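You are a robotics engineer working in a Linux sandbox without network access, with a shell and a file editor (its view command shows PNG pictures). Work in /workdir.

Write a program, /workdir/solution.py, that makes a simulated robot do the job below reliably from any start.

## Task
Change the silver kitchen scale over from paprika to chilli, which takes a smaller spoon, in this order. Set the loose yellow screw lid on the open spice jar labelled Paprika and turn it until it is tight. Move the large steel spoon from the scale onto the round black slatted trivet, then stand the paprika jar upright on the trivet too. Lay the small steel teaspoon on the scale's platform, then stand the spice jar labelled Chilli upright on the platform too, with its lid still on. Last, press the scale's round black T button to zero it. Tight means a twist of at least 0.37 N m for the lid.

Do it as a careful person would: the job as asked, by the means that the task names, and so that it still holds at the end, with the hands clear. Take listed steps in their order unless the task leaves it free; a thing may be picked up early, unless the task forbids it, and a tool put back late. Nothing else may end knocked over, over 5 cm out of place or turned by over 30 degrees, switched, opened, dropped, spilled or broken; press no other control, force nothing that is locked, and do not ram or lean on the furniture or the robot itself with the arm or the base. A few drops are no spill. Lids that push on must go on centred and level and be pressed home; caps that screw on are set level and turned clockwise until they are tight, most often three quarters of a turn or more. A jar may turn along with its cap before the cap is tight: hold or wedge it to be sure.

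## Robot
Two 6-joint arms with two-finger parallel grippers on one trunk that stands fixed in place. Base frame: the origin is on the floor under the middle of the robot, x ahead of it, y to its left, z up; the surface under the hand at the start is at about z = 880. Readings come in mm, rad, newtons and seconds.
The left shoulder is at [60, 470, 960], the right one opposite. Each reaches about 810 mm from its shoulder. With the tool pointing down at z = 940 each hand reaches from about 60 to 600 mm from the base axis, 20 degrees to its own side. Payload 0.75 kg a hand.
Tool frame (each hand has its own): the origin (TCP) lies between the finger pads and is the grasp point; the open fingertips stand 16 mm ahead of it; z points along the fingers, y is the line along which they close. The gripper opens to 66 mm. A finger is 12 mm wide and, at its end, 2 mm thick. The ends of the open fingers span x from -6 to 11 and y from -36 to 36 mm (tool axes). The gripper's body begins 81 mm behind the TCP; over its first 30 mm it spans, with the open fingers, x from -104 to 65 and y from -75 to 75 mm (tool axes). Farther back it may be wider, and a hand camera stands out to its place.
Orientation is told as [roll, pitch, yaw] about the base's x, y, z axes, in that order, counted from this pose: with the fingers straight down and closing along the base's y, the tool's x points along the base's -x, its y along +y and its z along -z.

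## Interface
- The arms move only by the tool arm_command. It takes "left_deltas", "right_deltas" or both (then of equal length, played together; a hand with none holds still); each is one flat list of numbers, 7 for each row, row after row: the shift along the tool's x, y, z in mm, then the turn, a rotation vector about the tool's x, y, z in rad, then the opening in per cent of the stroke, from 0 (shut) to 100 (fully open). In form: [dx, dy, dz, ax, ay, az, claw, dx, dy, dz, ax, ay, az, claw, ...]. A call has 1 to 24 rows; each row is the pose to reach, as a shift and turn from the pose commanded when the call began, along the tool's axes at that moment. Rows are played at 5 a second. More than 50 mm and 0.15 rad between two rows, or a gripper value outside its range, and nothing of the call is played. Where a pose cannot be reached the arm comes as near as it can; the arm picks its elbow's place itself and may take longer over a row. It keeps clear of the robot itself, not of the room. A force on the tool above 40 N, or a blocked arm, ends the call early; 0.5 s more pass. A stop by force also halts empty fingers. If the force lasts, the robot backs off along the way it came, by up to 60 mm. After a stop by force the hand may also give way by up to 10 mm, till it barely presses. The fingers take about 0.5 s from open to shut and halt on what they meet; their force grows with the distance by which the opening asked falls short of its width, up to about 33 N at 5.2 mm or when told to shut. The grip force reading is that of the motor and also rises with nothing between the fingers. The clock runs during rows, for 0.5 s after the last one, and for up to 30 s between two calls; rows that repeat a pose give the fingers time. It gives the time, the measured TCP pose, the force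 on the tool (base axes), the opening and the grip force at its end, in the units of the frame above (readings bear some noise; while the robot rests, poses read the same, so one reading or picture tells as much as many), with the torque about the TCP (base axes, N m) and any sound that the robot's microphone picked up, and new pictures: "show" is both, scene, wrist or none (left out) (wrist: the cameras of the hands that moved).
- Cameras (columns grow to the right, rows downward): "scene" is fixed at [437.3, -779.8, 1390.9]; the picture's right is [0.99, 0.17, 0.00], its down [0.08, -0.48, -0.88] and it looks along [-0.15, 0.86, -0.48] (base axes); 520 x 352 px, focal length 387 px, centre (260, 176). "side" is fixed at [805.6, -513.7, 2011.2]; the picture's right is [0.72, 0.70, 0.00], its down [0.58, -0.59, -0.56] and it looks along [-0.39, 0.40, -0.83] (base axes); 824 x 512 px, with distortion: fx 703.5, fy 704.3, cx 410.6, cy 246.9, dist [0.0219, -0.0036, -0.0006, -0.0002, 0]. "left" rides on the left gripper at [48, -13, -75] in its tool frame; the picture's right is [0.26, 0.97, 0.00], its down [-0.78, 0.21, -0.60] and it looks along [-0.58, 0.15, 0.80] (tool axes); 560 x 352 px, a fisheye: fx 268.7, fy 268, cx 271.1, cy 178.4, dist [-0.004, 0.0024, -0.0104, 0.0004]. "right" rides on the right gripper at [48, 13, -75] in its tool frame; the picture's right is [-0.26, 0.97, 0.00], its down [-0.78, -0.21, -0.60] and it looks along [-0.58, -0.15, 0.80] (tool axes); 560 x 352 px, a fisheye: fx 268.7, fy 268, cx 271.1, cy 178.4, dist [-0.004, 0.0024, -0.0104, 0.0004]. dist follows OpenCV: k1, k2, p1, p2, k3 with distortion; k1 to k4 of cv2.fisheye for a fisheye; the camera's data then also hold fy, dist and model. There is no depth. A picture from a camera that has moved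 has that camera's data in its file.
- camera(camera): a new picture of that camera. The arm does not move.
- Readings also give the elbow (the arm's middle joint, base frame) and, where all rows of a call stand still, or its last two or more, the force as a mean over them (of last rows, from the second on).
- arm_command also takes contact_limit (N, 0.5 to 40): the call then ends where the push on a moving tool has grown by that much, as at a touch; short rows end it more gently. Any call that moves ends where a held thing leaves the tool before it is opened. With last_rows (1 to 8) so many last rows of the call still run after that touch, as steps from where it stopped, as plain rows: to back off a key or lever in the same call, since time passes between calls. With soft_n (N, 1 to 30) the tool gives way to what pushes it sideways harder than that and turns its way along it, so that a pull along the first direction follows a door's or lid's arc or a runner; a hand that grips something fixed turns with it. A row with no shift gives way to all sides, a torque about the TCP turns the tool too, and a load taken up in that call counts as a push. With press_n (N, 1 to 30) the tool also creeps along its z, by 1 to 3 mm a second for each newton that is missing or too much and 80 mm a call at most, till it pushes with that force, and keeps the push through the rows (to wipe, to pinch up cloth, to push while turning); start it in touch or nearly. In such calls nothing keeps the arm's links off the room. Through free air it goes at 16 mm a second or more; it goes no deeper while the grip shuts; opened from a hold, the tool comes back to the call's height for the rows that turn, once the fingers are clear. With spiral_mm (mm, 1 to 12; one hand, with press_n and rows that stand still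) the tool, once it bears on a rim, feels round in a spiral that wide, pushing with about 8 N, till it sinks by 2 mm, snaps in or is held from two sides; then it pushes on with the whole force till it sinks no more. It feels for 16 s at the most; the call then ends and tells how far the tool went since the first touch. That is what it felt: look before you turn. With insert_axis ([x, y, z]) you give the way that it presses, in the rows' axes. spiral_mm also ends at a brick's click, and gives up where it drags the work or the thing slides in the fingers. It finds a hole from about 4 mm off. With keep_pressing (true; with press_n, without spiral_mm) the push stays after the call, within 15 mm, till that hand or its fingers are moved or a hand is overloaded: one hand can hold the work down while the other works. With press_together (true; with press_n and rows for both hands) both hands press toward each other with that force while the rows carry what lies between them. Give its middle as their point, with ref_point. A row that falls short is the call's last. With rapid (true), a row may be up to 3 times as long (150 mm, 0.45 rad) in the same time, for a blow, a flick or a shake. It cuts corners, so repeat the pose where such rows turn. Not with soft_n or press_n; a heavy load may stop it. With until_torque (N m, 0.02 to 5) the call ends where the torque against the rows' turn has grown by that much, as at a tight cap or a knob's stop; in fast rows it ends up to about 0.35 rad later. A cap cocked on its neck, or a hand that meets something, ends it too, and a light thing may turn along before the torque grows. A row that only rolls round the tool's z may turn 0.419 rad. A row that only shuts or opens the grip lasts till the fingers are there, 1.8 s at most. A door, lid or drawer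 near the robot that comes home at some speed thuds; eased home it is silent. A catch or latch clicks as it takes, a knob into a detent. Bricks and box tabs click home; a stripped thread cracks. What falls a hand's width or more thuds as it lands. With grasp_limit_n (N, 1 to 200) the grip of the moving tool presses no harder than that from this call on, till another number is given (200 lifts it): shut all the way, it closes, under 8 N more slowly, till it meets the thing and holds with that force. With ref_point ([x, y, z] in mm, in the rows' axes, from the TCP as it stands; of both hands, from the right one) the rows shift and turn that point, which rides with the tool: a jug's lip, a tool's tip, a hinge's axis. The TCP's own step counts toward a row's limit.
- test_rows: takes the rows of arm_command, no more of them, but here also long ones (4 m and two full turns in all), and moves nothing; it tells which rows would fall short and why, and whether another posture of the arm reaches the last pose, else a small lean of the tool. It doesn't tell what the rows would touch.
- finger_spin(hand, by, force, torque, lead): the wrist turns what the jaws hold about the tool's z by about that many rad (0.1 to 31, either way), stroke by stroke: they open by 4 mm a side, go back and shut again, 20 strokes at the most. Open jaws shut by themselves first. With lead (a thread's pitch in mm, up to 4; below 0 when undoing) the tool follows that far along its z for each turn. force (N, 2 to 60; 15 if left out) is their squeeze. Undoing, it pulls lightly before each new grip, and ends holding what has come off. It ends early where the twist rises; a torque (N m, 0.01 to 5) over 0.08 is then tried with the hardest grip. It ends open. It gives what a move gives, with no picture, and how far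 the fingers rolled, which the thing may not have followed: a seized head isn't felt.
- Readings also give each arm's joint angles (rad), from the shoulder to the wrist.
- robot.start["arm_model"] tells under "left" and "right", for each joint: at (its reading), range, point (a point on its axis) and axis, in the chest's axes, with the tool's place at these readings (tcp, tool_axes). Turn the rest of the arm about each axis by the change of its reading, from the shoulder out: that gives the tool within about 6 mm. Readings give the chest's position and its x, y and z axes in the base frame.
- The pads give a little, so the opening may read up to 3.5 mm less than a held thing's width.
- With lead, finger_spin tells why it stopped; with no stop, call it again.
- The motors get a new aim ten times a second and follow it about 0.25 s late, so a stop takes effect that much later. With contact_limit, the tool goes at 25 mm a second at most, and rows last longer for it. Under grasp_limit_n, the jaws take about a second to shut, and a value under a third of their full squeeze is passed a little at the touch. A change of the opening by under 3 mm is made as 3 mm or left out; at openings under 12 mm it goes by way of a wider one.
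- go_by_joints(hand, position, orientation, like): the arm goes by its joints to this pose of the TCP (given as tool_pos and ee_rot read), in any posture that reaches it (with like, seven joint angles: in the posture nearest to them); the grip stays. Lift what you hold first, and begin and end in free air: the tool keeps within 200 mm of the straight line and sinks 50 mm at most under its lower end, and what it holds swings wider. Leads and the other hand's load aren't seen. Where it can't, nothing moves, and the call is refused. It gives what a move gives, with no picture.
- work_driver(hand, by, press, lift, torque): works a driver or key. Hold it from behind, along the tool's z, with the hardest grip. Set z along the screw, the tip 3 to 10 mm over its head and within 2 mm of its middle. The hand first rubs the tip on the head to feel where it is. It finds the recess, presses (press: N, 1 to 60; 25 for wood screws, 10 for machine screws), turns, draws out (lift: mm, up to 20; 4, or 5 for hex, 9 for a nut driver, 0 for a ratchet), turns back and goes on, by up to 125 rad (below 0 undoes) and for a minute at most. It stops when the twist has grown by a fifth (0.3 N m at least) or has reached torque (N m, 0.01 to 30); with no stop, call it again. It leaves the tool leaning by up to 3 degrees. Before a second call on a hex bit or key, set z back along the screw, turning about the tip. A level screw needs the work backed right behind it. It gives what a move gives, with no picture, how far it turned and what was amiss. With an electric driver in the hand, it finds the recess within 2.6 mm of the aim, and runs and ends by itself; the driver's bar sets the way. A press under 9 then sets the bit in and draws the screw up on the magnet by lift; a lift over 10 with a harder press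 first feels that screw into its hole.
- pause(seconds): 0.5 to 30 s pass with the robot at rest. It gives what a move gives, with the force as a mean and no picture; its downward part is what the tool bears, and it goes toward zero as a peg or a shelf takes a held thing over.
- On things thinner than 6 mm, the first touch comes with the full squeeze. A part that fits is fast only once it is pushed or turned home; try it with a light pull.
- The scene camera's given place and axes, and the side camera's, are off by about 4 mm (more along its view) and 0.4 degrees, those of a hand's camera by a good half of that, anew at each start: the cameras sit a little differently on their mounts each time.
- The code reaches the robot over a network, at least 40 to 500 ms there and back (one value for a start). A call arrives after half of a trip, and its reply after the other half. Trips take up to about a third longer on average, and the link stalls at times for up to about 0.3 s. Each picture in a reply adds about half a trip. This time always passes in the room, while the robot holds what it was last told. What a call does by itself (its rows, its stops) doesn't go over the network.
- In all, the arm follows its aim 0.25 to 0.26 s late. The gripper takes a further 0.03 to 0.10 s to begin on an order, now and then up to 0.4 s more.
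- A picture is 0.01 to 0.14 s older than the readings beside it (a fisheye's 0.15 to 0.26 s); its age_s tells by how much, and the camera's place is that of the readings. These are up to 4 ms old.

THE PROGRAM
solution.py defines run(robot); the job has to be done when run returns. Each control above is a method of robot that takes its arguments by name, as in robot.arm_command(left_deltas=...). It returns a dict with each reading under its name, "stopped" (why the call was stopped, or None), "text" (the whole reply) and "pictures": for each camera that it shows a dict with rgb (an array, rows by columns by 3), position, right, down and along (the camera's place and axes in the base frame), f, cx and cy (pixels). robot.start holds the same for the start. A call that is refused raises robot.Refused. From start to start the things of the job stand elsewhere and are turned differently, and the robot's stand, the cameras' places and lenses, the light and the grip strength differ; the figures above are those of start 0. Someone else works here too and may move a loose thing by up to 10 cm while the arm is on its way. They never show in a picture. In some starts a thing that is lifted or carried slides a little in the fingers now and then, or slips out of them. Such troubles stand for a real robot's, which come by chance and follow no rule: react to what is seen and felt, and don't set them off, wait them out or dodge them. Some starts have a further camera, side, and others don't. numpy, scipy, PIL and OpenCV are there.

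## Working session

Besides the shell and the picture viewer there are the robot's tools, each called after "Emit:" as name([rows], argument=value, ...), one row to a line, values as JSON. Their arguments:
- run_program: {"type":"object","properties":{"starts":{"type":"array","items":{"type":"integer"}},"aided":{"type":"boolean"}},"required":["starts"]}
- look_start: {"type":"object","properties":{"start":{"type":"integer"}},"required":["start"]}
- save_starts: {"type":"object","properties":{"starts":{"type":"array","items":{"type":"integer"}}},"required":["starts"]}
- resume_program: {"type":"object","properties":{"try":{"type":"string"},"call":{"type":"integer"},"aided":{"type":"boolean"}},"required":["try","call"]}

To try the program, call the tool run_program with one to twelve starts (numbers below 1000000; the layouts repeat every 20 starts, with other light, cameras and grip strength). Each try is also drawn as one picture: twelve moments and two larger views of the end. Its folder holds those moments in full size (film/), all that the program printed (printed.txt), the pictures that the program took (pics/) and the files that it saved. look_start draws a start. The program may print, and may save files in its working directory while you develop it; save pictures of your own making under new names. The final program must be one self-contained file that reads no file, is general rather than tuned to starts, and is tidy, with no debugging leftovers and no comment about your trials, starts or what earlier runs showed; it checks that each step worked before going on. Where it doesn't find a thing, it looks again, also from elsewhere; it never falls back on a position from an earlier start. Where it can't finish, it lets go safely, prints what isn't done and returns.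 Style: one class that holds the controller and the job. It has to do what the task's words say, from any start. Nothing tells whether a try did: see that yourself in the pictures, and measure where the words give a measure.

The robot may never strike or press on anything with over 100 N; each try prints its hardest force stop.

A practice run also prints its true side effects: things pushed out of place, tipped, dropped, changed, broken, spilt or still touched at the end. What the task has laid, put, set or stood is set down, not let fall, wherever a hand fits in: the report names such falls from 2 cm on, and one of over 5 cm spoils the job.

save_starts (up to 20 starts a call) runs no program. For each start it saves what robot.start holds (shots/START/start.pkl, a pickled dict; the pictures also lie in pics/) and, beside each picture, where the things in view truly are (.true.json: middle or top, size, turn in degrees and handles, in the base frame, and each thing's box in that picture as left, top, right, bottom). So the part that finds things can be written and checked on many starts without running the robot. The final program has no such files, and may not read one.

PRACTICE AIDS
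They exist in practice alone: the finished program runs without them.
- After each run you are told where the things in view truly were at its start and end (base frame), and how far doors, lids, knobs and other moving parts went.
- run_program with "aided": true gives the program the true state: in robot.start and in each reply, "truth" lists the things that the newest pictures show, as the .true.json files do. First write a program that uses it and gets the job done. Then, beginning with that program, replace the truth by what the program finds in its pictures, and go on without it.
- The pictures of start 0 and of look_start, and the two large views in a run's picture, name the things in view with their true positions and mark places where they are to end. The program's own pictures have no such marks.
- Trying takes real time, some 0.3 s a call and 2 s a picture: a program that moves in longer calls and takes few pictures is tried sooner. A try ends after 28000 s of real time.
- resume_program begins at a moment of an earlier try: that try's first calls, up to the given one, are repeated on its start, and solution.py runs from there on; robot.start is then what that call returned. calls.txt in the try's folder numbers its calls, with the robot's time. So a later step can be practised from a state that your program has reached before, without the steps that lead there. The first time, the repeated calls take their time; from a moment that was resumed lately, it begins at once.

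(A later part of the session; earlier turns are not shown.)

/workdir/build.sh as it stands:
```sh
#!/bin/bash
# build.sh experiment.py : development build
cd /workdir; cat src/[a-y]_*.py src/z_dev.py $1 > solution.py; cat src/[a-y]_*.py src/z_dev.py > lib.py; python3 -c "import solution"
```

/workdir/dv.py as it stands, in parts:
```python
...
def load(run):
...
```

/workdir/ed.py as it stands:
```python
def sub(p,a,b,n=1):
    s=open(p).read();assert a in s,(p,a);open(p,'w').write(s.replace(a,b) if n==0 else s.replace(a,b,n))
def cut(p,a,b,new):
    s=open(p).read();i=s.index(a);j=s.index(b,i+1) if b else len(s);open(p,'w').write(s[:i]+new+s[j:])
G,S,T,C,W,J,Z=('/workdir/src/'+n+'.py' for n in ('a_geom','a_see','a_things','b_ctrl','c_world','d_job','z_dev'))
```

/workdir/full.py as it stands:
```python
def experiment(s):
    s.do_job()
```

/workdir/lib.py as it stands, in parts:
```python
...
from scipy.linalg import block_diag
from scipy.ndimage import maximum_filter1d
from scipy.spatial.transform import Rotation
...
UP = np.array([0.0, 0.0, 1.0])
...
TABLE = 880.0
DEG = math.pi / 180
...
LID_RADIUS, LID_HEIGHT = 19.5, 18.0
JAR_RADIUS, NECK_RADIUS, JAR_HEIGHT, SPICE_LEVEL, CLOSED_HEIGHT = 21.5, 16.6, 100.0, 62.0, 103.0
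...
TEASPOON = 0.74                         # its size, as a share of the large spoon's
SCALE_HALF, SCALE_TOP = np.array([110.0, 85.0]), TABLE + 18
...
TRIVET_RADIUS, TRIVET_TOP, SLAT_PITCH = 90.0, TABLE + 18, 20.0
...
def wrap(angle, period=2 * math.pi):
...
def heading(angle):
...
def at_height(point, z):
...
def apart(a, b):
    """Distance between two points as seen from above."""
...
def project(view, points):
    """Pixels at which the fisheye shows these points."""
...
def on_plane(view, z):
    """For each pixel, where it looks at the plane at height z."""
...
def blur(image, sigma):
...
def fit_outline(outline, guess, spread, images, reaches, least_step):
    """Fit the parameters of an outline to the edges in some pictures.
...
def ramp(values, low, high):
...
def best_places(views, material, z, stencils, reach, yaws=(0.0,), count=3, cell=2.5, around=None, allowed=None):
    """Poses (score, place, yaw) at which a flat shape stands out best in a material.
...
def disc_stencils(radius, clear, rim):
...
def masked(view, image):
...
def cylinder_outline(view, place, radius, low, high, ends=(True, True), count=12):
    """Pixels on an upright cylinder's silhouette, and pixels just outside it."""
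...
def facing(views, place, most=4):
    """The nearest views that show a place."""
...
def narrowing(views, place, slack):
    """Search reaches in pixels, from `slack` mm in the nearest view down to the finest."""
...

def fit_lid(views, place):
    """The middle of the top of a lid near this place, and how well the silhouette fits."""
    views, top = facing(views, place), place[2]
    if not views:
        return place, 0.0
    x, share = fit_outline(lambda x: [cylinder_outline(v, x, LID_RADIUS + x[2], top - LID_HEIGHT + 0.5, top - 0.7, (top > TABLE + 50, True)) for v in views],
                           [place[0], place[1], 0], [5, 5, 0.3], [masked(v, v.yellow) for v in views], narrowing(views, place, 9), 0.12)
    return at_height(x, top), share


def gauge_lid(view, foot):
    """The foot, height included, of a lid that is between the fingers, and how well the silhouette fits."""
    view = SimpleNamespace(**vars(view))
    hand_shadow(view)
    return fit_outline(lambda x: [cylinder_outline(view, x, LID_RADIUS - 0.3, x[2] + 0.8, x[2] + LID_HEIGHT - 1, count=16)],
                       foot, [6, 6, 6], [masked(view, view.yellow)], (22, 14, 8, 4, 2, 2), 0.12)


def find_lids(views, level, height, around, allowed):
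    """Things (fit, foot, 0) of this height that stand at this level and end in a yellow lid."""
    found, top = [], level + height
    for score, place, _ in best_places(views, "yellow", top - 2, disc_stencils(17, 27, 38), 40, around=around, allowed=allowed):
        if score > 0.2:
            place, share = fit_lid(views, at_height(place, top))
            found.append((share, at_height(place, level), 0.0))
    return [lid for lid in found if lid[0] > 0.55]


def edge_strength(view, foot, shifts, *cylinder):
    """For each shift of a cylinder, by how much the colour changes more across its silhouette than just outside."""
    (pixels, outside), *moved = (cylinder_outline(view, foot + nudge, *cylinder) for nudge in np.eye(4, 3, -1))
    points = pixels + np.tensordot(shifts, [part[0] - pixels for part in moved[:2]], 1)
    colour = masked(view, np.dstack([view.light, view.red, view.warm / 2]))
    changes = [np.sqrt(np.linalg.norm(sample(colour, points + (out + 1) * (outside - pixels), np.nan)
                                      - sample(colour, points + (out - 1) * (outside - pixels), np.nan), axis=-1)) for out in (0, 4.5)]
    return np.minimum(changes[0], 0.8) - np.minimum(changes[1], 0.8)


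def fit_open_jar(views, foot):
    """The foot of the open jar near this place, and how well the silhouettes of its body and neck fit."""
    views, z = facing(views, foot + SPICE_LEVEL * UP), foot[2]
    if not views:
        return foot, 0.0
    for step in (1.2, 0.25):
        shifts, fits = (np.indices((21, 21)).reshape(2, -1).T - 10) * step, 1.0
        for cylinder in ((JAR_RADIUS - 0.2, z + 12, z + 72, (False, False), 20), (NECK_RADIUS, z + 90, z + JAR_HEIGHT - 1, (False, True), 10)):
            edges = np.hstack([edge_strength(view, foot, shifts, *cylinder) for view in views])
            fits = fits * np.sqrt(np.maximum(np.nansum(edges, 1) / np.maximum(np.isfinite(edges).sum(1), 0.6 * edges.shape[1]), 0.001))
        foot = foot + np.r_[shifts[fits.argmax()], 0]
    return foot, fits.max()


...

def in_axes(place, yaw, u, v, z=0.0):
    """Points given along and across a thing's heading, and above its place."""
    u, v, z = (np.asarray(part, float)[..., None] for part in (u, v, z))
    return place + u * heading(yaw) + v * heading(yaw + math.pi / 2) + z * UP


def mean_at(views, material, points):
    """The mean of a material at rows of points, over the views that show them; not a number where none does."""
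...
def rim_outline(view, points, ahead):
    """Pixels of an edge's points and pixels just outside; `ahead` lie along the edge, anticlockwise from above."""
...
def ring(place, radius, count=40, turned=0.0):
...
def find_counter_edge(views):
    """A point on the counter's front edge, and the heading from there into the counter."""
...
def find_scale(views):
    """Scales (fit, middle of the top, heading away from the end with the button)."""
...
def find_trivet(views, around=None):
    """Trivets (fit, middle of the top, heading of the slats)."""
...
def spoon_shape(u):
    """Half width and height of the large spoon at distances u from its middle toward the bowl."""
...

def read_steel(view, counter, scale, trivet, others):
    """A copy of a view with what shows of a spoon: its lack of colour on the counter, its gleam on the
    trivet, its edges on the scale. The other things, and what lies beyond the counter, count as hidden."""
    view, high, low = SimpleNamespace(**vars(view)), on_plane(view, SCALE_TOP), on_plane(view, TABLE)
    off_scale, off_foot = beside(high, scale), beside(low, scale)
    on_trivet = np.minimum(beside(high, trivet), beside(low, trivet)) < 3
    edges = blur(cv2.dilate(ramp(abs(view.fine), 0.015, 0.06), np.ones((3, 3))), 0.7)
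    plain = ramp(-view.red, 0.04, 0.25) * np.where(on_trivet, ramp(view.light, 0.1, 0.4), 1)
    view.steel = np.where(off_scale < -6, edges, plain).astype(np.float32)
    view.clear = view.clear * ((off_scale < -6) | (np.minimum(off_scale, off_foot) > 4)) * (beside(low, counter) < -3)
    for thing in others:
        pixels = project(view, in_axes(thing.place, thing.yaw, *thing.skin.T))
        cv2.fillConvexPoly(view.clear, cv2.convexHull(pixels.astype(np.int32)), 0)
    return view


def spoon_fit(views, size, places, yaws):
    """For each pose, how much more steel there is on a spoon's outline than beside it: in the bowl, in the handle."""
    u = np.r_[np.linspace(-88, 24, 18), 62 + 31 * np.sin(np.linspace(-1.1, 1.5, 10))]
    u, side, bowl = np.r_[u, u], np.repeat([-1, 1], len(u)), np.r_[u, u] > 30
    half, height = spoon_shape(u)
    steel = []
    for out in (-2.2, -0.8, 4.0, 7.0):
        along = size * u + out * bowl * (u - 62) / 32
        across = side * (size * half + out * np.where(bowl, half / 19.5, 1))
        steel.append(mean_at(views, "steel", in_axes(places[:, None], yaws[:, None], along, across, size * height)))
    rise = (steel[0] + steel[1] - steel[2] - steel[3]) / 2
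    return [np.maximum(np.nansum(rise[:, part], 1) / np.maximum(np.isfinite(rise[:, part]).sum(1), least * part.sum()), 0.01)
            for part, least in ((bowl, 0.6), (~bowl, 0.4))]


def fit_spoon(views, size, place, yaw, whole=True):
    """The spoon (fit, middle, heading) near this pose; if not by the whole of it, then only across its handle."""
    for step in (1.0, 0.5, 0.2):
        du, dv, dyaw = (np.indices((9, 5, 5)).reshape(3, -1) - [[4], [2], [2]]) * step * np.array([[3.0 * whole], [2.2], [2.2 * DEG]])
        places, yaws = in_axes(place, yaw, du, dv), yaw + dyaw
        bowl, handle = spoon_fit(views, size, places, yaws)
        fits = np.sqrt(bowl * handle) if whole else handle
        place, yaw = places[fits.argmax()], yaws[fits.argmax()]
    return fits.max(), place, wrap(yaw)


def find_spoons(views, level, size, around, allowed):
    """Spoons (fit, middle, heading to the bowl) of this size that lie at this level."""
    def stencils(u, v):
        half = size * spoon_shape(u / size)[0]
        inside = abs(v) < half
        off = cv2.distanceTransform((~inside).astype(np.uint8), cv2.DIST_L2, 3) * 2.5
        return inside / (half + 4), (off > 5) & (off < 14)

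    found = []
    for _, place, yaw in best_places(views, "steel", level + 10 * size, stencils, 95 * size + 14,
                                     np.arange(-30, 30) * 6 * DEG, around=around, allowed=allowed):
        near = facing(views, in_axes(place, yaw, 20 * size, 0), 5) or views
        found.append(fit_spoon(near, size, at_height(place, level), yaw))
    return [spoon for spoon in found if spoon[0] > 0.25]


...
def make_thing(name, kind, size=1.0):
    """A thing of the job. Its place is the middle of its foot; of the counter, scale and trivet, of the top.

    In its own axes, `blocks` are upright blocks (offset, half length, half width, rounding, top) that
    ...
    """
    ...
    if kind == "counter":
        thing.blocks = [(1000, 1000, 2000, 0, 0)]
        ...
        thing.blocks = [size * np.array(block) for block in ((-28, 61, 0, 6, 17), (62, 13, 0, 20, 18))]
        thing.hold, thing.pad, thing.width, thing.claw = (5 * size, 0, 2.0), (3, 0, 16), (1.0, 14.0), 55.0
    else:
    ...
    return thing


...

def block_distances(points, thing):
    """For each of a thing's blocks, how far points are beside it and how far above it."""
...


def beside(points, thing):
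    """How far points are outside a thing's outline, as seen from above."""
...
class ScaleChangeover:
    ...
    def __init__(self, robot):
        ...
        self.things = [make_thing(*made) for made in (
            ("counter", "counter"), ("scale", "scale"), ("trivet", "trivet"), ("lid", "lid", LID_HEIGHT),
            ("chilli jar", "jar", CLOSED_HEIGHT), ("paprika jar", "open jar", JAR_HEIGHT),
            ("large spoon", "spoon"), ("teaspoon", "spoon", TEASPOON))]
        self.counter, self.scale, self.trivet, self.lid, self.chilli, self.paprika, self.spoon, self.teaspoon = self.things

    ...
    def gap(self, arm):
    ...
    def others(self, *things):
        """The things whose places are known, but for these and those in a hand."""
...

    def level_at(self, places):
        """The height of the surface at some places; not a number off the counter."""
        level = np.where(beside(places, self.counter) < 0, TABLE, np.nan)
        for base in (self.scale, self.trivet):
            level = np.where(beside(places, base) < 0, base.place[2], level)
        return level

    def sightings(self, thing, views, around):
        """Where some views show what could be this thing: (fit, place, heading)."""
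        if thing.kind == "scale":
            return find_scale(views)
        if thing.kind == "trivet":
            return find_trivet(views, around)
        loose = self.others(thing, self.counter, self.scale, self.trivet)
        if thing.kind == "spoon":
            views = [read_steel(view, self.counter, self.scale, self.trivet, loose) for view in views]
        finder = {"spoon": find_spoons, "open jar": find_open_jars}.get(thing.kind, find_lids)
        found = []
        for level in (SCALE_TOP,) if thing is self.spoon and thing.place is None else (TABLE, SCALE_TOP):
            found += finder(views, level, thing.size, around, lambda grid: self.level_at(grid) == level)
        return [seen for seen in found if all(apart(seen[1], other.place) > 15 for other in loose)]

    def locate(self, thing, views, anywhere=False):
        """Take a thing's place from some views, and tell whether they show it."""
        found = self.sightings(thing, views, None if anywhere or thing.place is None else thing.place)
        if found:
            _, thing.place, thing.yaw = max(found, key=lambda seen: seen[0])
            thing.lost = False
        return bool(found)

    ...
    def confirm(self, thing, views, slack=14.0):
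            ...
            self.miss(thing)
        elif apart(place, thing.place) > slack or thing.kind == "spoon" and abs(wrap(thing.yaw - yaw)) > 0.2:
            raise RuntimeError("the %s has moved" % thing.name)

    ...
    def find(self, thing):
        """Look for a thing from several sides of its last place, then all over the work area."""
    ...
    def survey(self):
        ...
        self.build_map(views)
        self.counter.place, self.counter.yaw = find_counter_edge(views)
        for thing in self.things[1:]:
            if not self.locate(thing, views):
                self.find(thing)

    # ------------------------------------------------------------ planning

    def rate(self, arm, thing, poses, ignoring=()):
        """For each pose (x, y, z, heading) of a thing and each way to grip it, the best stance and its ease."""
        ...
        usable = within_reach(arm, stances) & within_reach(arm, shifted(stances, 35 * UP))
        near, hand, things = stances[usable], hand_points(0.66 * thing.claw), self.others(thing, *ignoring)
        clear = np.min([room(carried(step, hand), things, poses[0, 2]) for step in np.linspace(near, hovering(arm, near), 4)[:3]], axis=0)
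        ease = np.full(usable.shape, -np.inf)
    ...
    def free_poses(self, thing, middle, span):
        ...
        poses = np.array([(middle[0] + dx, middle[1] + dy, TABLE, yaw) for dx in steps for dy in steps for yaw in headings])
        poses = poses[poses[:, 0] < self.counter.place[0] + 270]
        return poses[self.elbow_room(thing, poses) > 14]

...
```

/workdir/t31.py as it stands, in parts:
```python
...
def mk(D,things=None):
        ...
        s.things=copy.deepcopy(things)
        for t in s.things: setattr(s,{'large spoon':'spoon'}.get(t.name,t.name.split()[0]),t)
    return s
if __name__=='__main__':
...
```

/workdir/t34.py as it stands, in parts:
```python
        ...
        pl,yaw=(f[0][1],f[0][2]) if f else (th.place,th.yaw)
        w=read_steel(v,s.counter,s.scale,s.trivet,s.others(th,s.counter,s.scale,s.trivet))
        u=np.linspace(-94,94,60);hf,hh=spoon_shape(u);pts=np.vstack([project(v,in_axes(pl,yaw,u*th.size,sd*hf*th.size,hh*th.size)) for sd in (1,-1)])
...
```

View /workdir/tmp/a.png

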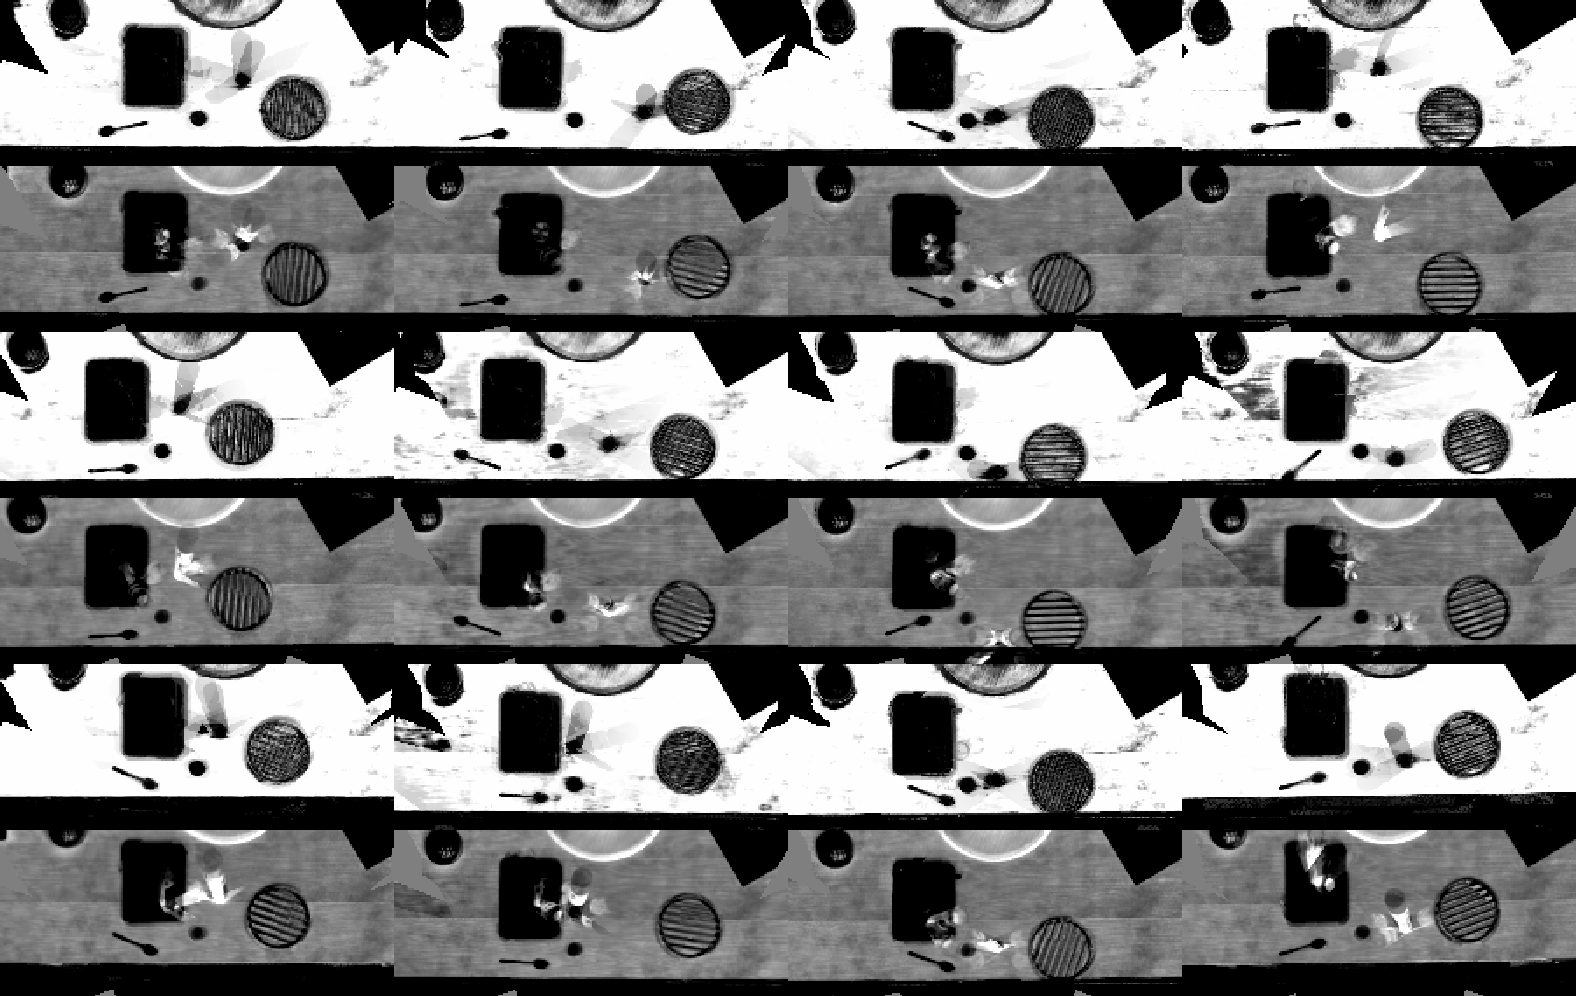

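```bash
cd /workdir && mkdir -p old && cp -r src old/src_ctx4 && python3 - <<'E'
from ed import *
sub(G,"from scipy.ndimage import maximum_filter1d","from scipy.ndimage import maximum_filter1d, median")
cut(S,"def fit_lid(","def gauge_lid(",'''def fit_lid(views, height, foot, yaw=0.0):
    """The thing (fit, foot, 0) of this height near this place that ends in a yellow lid."""
    top = foot + height * UP
    views = facing(views, top)
    if not views:
        return 0.0, foot, 0.0

    def silhouette(view, x):
        middle, radius = at_height(x, top[2] - 0.7), LID_RADIUS + x[2]
        if apart(view.place, top) < 1.15 * LID_RADIUS:
            return rim_outline(view, ring(middle, radius), ring(middle, radius, turned=0.02))
        return cylinder_outline(view, middle, radius, top[2] - LID_HEIGHT + 0.5, middle[2], (height > LID_HEIGHT, True))

    x, share = fit_outline(lambda x: [silhouette(view, x) for view in views], [foot[0], foot[1], 0], [5, 5, 0.3],
                           [masked(view, view.yellow) for view in views], narrowing(views, top, 9), 0.12)
    return share, at_height(x, foot[2]), 0.0


''')
cut(S,"def find_lids(","def edge_strength(",'''def spot_lids(views, height, level, around, allowed):
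    """Rough poses (score, place, 0) of things of this height that stand at this level and end in a yellow lid."""
    return best_places(views, "yellow", level + height - 2, disc_stencils(17, 27, 38), 40, around=around, allowed=allowed)


''')
cut(S,"def fit_open_jar(","def in_axes(",'''def fit_open_jar(views, height, foot, yaw=0.0):
    """The open jar (fit, foot, 0) near this place, by the silhouettes of its body and its neck."""
    views, z = facing(views, foot + SPICE_LEVEL * UP), foot[2]
    if not views:
        return 0.0, foot, 0.0
    parts = (JAR_RADIUS - 0.2, z + 12, z + 72, (False, False), 20), (NECK_RADIUS, z + 90, z + height - 1, (False, True), 10)
    for step in (1.2, 0.25):
        shifts, fits = (np.indices((21, 21)).reshape(2, -1).T - 10) * step, 1.0
        for cylinder in parts:
            fits = fits * np.sqrt(shown_mean(np.hstack([edge_strength(view, foot, shifts, *cylinder) for view in views]), 0.6))
        foot = foot + np.r_[shifts[fits.argmax()], 0]
    lidded = shown_mean(mean_at(views, "yellow", ring(foot + height * UP, 10, 12)[None]), 0.3)[0] > 0.5
    return fits.max() * (not lidded), foot, 0.0


def spot_open_jars(views, height, level, around, allowed):
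    """Rough poses (score, place, 0) of open jars that stand at this level."""
    return best_places(views, "spice", level + SPICE_LEVEL, disc_stencils(15, 34, 44), 45, around=around, allowed=allowed)


def shown_mean(values, least):
    """The mean of each row's numbers, kept above zero; less where under a share `least` of the row are numbers."""
    return np.maximum(np.nansum(values, 1) / np.maximum(np.isfinite(values).sum(1), least * values.shape[1]), 0.001)


''')
cut(S,"def read_steel(","def spoon_fit(",'''def unlike_slats(view, points, trivet, inside):
    """For the pixels inside the trivet, by how much each differs from the others along its slat or gap."""
    lane = np.round((points[inside] - trivet.place) @ heading(trivet.yaw + math.pi / 2) + TRIVET_RADIUS).astype(int)
    unlike = np.zeros(inside.shape, np.float32)
    if inside.any():
        colours = view.light[inside], view.red[inside]
        usual = [median(colour, lane, np.arange(2 * int(TRIVET_RADIUS))) for colour in colours]
        unlike[inside] = np.min([sum(abs(colour - along[lane + shift]) for colour, along in zip(colours, usual))
                                 for shift in range(-2, 3)], axis=0)
    return unlike


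def read_steel(view, counter, scale, trivet, others):
    """A copy of a view with what shows of a spoon: its lack of colour on the counter, the break in the slats
    on the trivet, its edges on the scale. The other things, and what lies off the counter, count as hidden."""
    view, high, low = SimpleNamespace(**vars(view)), on_plane(view, SCALE_TOP), on_plane(view, TABLE)
    off_scale, off_trivet = (np.array([beside(high, base), beside(low, base)]) for base in (scale, trivet))
    view.clear = view.clear * ((off_scale[0] < -6) | (off_scale.min(0) > 4)) * (beside(low, counter) < -3)
    for thing in others:
        pixels = project(view, in_axes(thing.place, thing.yaw, *thing.skin.T))
        cv2.fillConvexPoly(view.clear, cv2.convexHull(pixels.astype(np.int32)), 0)
    edges = blur(cv2.dilate(ramp(abs(view.fine), 0.015, 0.06), np.ones((3, 3))), 0.7)
    plain = ramp(-view.red, 0.04, 0.25) * np.where(off_trivet.min(0) < 3, ramp(view.light, 0.1, 0.4), 1)
    unlike = unlike_slats(view, high, trivet, (off_trivet.max(0) < -8) & (view.clear > 0))
    broken = cv2.morphologyEx(ramp(unlike, 0.12, 0.35), cv2.MORPH_CLOSE, np.ones((3, 3)))
    view.steel = np.where(off_scale[0] < -6, edges, np.maximum(plain, broken)).astype(np.float32)
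    return view


''')
sub(S,'''    return [np.maximum(np.nansum(rise[:, part], 1) / np.maximum(np.isfinite(rise[:, part]).sum(1), least * part.sum()), 0.01)
            for part, least in ((bowl, 0.6), (~bowl, 0.4))]''','''    return shown_mean(rise[:, bowl], 0.6), shown_mean(rise[:, ~bowl], 0.4)''')
sub(S,'''only across its handle."""
''','''only across its handle."""
    views = facing(views, in_axes(place, yaw, 20 * size, 0), 5) or views
''')
cut(S,"def find_spoons(",None,'''def spot_spoons(views, size, level, around, allowed):
    """Rough poses (score, middle, heading to the bowl) of spoons of this size that lie at this level."""
    def stencils(u, v):
        half = size * spoon_shape(u / size)[0]
        inside = abs(v) < half
        off = cv2.distanceTransform((~inside).astype(np.uint8), cv2.DIST_L2, 3) * 2.5
        return inside / (half + 4), (off > 5) & (off < 14)

    return best_places(views, "steel", level + 10 * size, stencils, 95 * size + 14, np.arange(-30, 30) * 6 * DEG,
                       around=around, allowed=allowed)


# For each kind of loose thing: how it is spotted, how it is fitted, and the fit at which it is there for sure.
FINDERS = {"spoon": (spot_spoons, fit_spoon, 0.45), "open jar": (spot_open_jars, fit_open_jar, 0.23),
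           "jar": (spot_lids, fit_lid, 0.6), "lid": (spot_lids, fit_lid, 0.6)}
''')
cut(W,"    def level_at(","    def locate(",'''    def level_at(self, places):
        """The height of the surface at some places; not a number outside the work area."""
        level = np.where((beside(places, self.counter) < 0) & (beside(places, self.clutter) > -40), TABLE, np.nan)
        for base in (self.scale, self.trivet):
            level = np.where(beside(places, base) < 0, base.place[2], level)
        return level

    def sightings(self, thing, views, around):
        """Where some views show this thing: (sureness, place, heading). Less will do where it is expected."""
        if thing.kind == "scale":
            return find_scale(views)
        if thing.kind == "trivet":
            return find_trivet(views, around)
        loose = self.others(thing, self.counter, self.clutter, self.scale, self.trivet)
        if thing.kind == "spoon":
            views = [read_steel(view, self.counter, self.scale, self.trivet, loose) for view in views]
        spot, fit, sure = FINDERS[thing.kind]
        guesses, found = [] if thing.place is None else [(thing.place, thing.yaw)], []
        for level in (SCALE_TOP,) if thing is self.spoon and thing.place is None else (TABLE, SCALE_TOP):
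            spots = spot(views, thing.size, level, around, lambda grid: self.level_at(grid) == level)
            guesses += [(at_height(place, level), yaw) for score, place, yaw in spots if score > 0.1]
        for guess in guesses:
            share, place, yaw = fit(views, thing.size, *guess)
            expected = thing.place is not None and not moved(thing, place, yaw, 14.0)
            if all(apart(place, other.place) > 15 for other in loose):
                found.append((share / sure / (0.65 if expected else 1), place, yaw))
        return [seen for seen in found if seen[0] > 1]

''')
sub(W,'''        elif apart(place, thing.place) > slack or thing.kind == "spoon" and abs(wrap(thing.yaw - yaw)) > 0.2:''','''        elif moved(thing, place, yaw, slack):''')
sub(W,'''        self.counter.place, self.counter.yaw = find_counter_edge(views)
        for thing in self.things[1:]:
            if not self.locate(thing, views):
                self.find(thing)
''','''        self.counter.place, self.counter.yaw = find_counter_edge(views)
        for thing in self.things[2:]:
            if not self.locate(thing, views):
                self.find(thing)
            if thing is self.scale:
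                depth = SCALE_HALF[0] - beside(thing.place, self.counter)
                self.clutter.place, self.clutter.yaw = in_axes(self.counter.place, self.counter.yaw, depth, 0, 25), self.counter.yaw
''')
sub(W,"self.others(thing, *ignoring)\n","self.others(thing, self.clutter, *ignoring)\n")
sub(W,"        poses = poses[poses[:, 0] < self.counter.place[0] + 270]\n","")
sub(C,'''("counter", "counter"), ("scale", "scale"), ("trivet", "trivet"), ("lid", "lid", LID_HEIGHT),
            ("chilli jar", "jar", CLOSED_HEIGHT), ("paprika jar", "open jar", JAR_HEIGHT),
            ("large spoon", "spoon"), ("teaspoon", "spoon", TEASPOON))]
        self.counter, self.scale, self.trivet, self.lid, self.chilli, self.paprika, self.spoon, self.teaspoon = self.things''',
'''("counter", "counter"), ("back of the counter", "counter"), ("scale", "scale"), ("trivet", "trivet"),
            ("lid", "lid", LID_HEIGHT), ("chilli jar", "jar", CLOSED_HEIGHT), ("paprika jar", "open jar", JAR_HEIGHT),
            ("large spoon", "spoon"), ("teaspoon", "spoon", TEASPOON))]
        (self.counter, self.clutter, self.scale, self.trivet,
         self.lid, self.chilli, self.paprika, self.spoon, self.teaspoon) = self.things''')
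sub(T,'''def block_distances(''','''def moved(thing, place, yaw, slack):
    """Whether a pose is more than `slack` mm from a thing's, or for a spoon, at an angle to it."""
    return np.linalg.norm(place - thing.place) > slack or thing.kind == "spoon" and abs(wrap(yaw - thing.yaw)) > 0.2


def block_distances(''')
sub(T,"(5 * size, 0, 2.0), (3, 0, 16), (1.0, 14.0), 55.0","(-22 * size, 0, 1.2), (3, 0, 16), (3.0, 14.0), 55.0")
sub('/workdir/t31.py',"""        for t in s.things: setattr(s,{'large spoon':'spoon'}.get(t.name,t.name.split()[0]),t)
""","""        if len(s.things)==8:
            c=make_thing('back','counter');c.place=in_axes(s.things[0].place,s.things[0].yaw,335,0,25);c.yaw=s.things[0].yaw;s.things.insert(1,c)
        for t in s.things: setattr(s,{'large spoon':'spoon','back':'clutter','back of the counter':'clutter'}.get(t.name,t.name.split()[0]),t)
""")
sub('/workdir/t34.py',"s.others(th,s.counter,s.scale,s.trivet)","s.others(th,s.counter,s.clutter,s.scale,s.trivet)")
E
./build.sh full.py; grep -B1 "DONE move the large" runs/012_start16[5-9]/notes.txt | grep see | cut -c1-150; python3 t34.py 012_start160:36,38:spoon 012_start162:35:spoon $(grep -B1 "DONE move the large" runs/012_start16[5-9]/notes.txt | grep see | sed -E 's/runs\/(.*)\/notes.*spoon \[([0-9]+)\].*/\1:\2:spoon/') 012_start165:40:spoon 012_start160:26:spoon
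```

```text
runs/012_start165/notes.txt-    see large spoon [38] ['0.66 [ 264.5 -187.8  898. ] 73', '0.42 [ 256.9 -211.2  898. ] 74']
runs/012_start166/notes.txt-    see large spoon [36] ['0.52 [ 284.7 -211.   898. ] 3']
runs/012_start167/notes.txt-    see large spoon [32] ['0.56 [ 309.2 -109.2  898. ] -95']
runs/012_start168/notes.txt-    see large spoon [44] ['0.59 [ 300.4 -216.6  898. ] -13', '0.59 [ 299.4 -216.4  898. ] -13', '0.26 [ 509. -428.  880.] 
runs/012_start169/notes.txt-    see large spoon [36] ['0.57 [ 265.5 -195.8  898. ] 4', '0.37 [ 284.3 -194.9  898. ] 2']
012_start160 36 ['1.39 [ 319.6 -268.   898. ] -95']
012_start160 38 ['1.42 [ 320.6 -263.4  898. ] -98']
012_start162 35 ['1.09 [ 335.5 -249.7  898. ] 138', '1.08 [ 335.7 -249.2  898. ] 138']
012_start165 38 ['2.20 [ 264.4 -189.1  898. ] 74', '2.19 [ 264.4 -189.4  898. ] 74']
012_start166 36 ['2.12 [ 286.6 -210.8  898. ] 3', '2.11 [ 286.4 -210.5  898. ] 3', '2.11 [ 286.8 -210.4  898. ] 3']
012_start167 32 ['1.85 [ 309.8 -111.3  898. ] -95', '1.85 [ 309.4 -111.2  898. ] -95']
012_start168 44 ['2.25 [ 299.9 -216.5  898. ] -14', '2.25 [ 299.8 -216.3  898. ] -14', '1.01 [ 276.3 -212.3  898. ] -15']
012_start169 36 ['2.33 [ 265.1 -195.2  898. ] 3', '2.33 [ 265.  -195.3  898. ] 4']
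012_start165 40 ['1.12 [ 260.4 -192.9  898. ] 74', '1.12 [ 260.6 -192.9  898. ] 73']
012_start160 26 []
```

View /workdir/tmp/a.png

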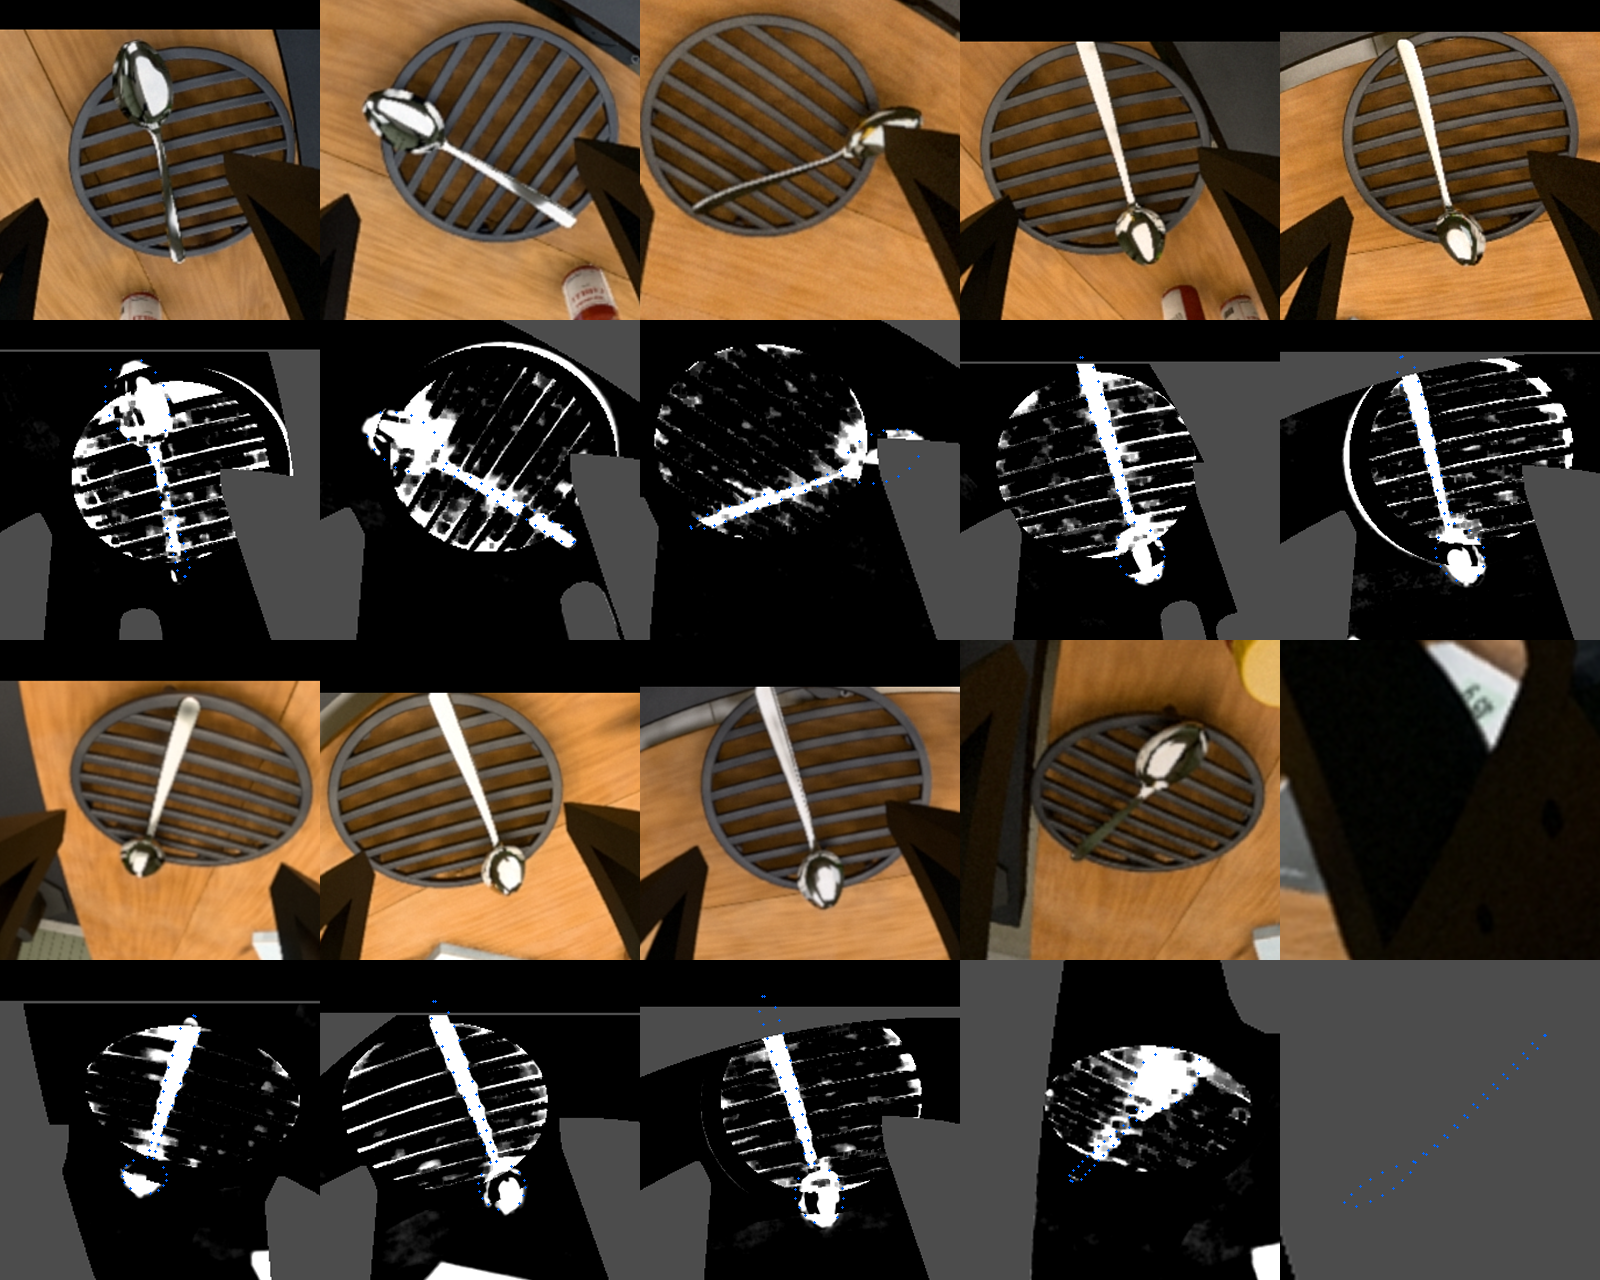

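```bash
cd /workdir && python3 - <<'E'
from ed import *
sub(S,'''by how much each differs from the others along its slat or gap."""''','''by how much each is brighter or greyer than the rest of its slat or gap."""''')
sub(S,"colours = view.light[inside], view.red[inside]","colours = 0.7 * view.light[inside], -view.red[inside]")
sub(S,"sum(abs(colour - along[lane + shift]) for","sum(np.maximum(colour - along[lane + shift], 0) for")
sub(S,"ramp(unlike, 0.12, 0.35)","ramp(unlike, 0.1, 0.3)")
E
./build.sh full.py; python3 t34.py 012_start160:36,38:spoon 012_start162:35:spoon 012_start165:38,40,41:spoon 012_start166:36:spoon 012_start167:32:spoon 012_start168:44:spoon 012_start169:36:spoon; python3 t41.py 012_start165:40:paprika >/dev/null 2>&1; cat > t45.py <<'E'
from t31 import *
for k in sys.argv[1:]:
    run,ids,name=k.split(':');D=load(run)
    for i in ids.split(','):
        v=D['views'][int(i)];s=mk(D,v.things);th=getattr(s,name)
        f=sorted(s.sightings(th,[v],th.place),key=lambda x:-x[0]);print(run,i,['%.2f %s %.0f'%(a,b-th.place,np.degrees(c)) for a,b,c in f])
E
python3 t45.py 012_start165:23,25,40:paprika;  python3 t34.py 012_start160:36,38:spoon 012_start162:35:spoon 012_start165:40,41:spoon >/dev/null; grep -B3 -A3 "touch 9.1" runs/012_start169/notes.txt | cut -c1-160;  grep -E "LEG|touch" runs/012_start169/notes.txt | cut -c1-160
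```

```text
012_start160 36 ['1.11 [ 323.1 -261.2  898. ] -97']
012_start160 38 ['1.65 [ 320.9 -262.9  898. ] -98']
012_start162 35 ['1.07 [ 330.4 -246.7  898. ] 135']
012_start165 38 ['2.91 [ 264.5 -188.2  898. ] 73', '2.88 [ 264.6 -188.6  898. ] 73', '1.04 [ 255.8 -212.7  898. ] 75']
012_start165 40 ['1.61 [ 263.2 -192.2  898. ] 73', '1.61 [ 263.2 -192.1  898. ] 73', '1.54 [ 263.8 -191.1  898. ] 73']
012_start165 41 ['2.77 [ 263.5 -189.7  898. ] 73', '2.77 [ 264.5 -189.1  898. ] 74', '2.39 [ 262.9 -192.5  898. ] 73']
012_start166 36 ['2.26 [ 290.1 -211.6  898. ] 2', '2.12 [ 285.8 -210.5  898. ] 3']
012_start167 32 ['2.24 [ 309.2 -109.1  898. ] -95', '2.23 [ 309.1 -109.5  898. ] -95']
012_start168 44 ['2.32 [ 299.8 -216.6  898. ] -14', '2.32 [ 300.6 -216.6  898. ] -14']
012_start169 36 ['2.50 [ 270.  -194.7  898. ] 6', '2.50 [ 270.1 -194.4  898. ] 6', '1.43 [ 283.4 -195.6  898. ] 2']
012_start165 23 ['2.31 [-0.5  0.5  0. ] 0']
012_start165 25 ['2.44 [-0.4  0.3  0. ] 0']
012_start165 40 ['2.56 [-3.1 -0.9  0. ] 0', '2.56 [-3.1 -0.9  0. ] 0']
  look 20 left put/bring call 65 t 131.6 n 86 [0.8 0.5 0.2]
      step 5.0 9.7 [-0.1 -0.3] [ 0.8 -0.8]
      step 2.5 9.1 [3.3 3.8] [ 1.4 -1.7]
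  touch 9.1 [ 1.4 -1.7] [4.9, -8.2, 16.9] gap 41.7
  look 22 left put/bring call 72 t 140.7 n 85 [ 0.1  0.4 -0.1]
    see paprika jar [22] ['1.00 [246.6  85.2 880. ] 0', '1.00 [246.6  85.2 880. ] 0']
  look 23 right tighten_lid/attempt call 75 t 149.6 n 101 [-0.5 -1.4  0.3]
LEG lid left [278.4  71.5 901.   15.    0. ] -> [ 398.8  162.8 1007.5  315.     0. ] 0.0s
  touch 1.6 [0.3 0.5] [0.4, 1.1, 5.2] gap 37.7
  touch -2.8 [0.1 0.1] [11.2, -10.0, 18.8] gap 37.7
LEG paprika jar left [400.2 161.9 966.  315.    0. ] -> [245.   88.3 948.  300.    0. ] 0.0s
  touch 9.1 [ 1.4 -1.7] [4.9, -8.2, 16.9] gap 41.7
LEG large spoon left [431. 249. 916.   0.   0.] -> [365.7  -2.1 898.  345.    0. ] 1.1s
  touch -1.2 [ 0.7 -0.5] [-0.1, -1.1, 9.0] gap 4.1
LEG large spoon right [367.3  -2.6 898.  -15.8   0. ] -> [ 279.  -194.6  916.     3.     0. ] 0.0s
  touch -1.6 [0.3 0.6] [1.8, 1.4, 10.2] gap 3.6
LEG paprika jar right [246.5  85.2 948.3  75.   15. ] -> [ 254.2 -155.6  966.3   60.    15. ] 0.0s
  touch -1.7 [1.6 1. ] [2.3, 0.5, 13.0] gap 41.5
LEG teaspoon left [259.3 234.2 898.  -70.2   0. ] -> [429.4 181.8 916.  314.7   0. ] 0.0s
  touch -1.4 [ 1.  -0.5] [7.5, -4.9, 14.7] gap 4.8
LEG chilli jar left [223.6 -18.3 948.  315.    0. ] -> [450.8 218.9 966.  330.    0. ] 0.0s
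  touch -3.2 [ 0.7 -0.5] [11.8, -7.7, 14.0] gap 41.3
  touch -3.9 [ 0.2 -0.5] [0.5, -0.1, 11.7] gap 0.0
```

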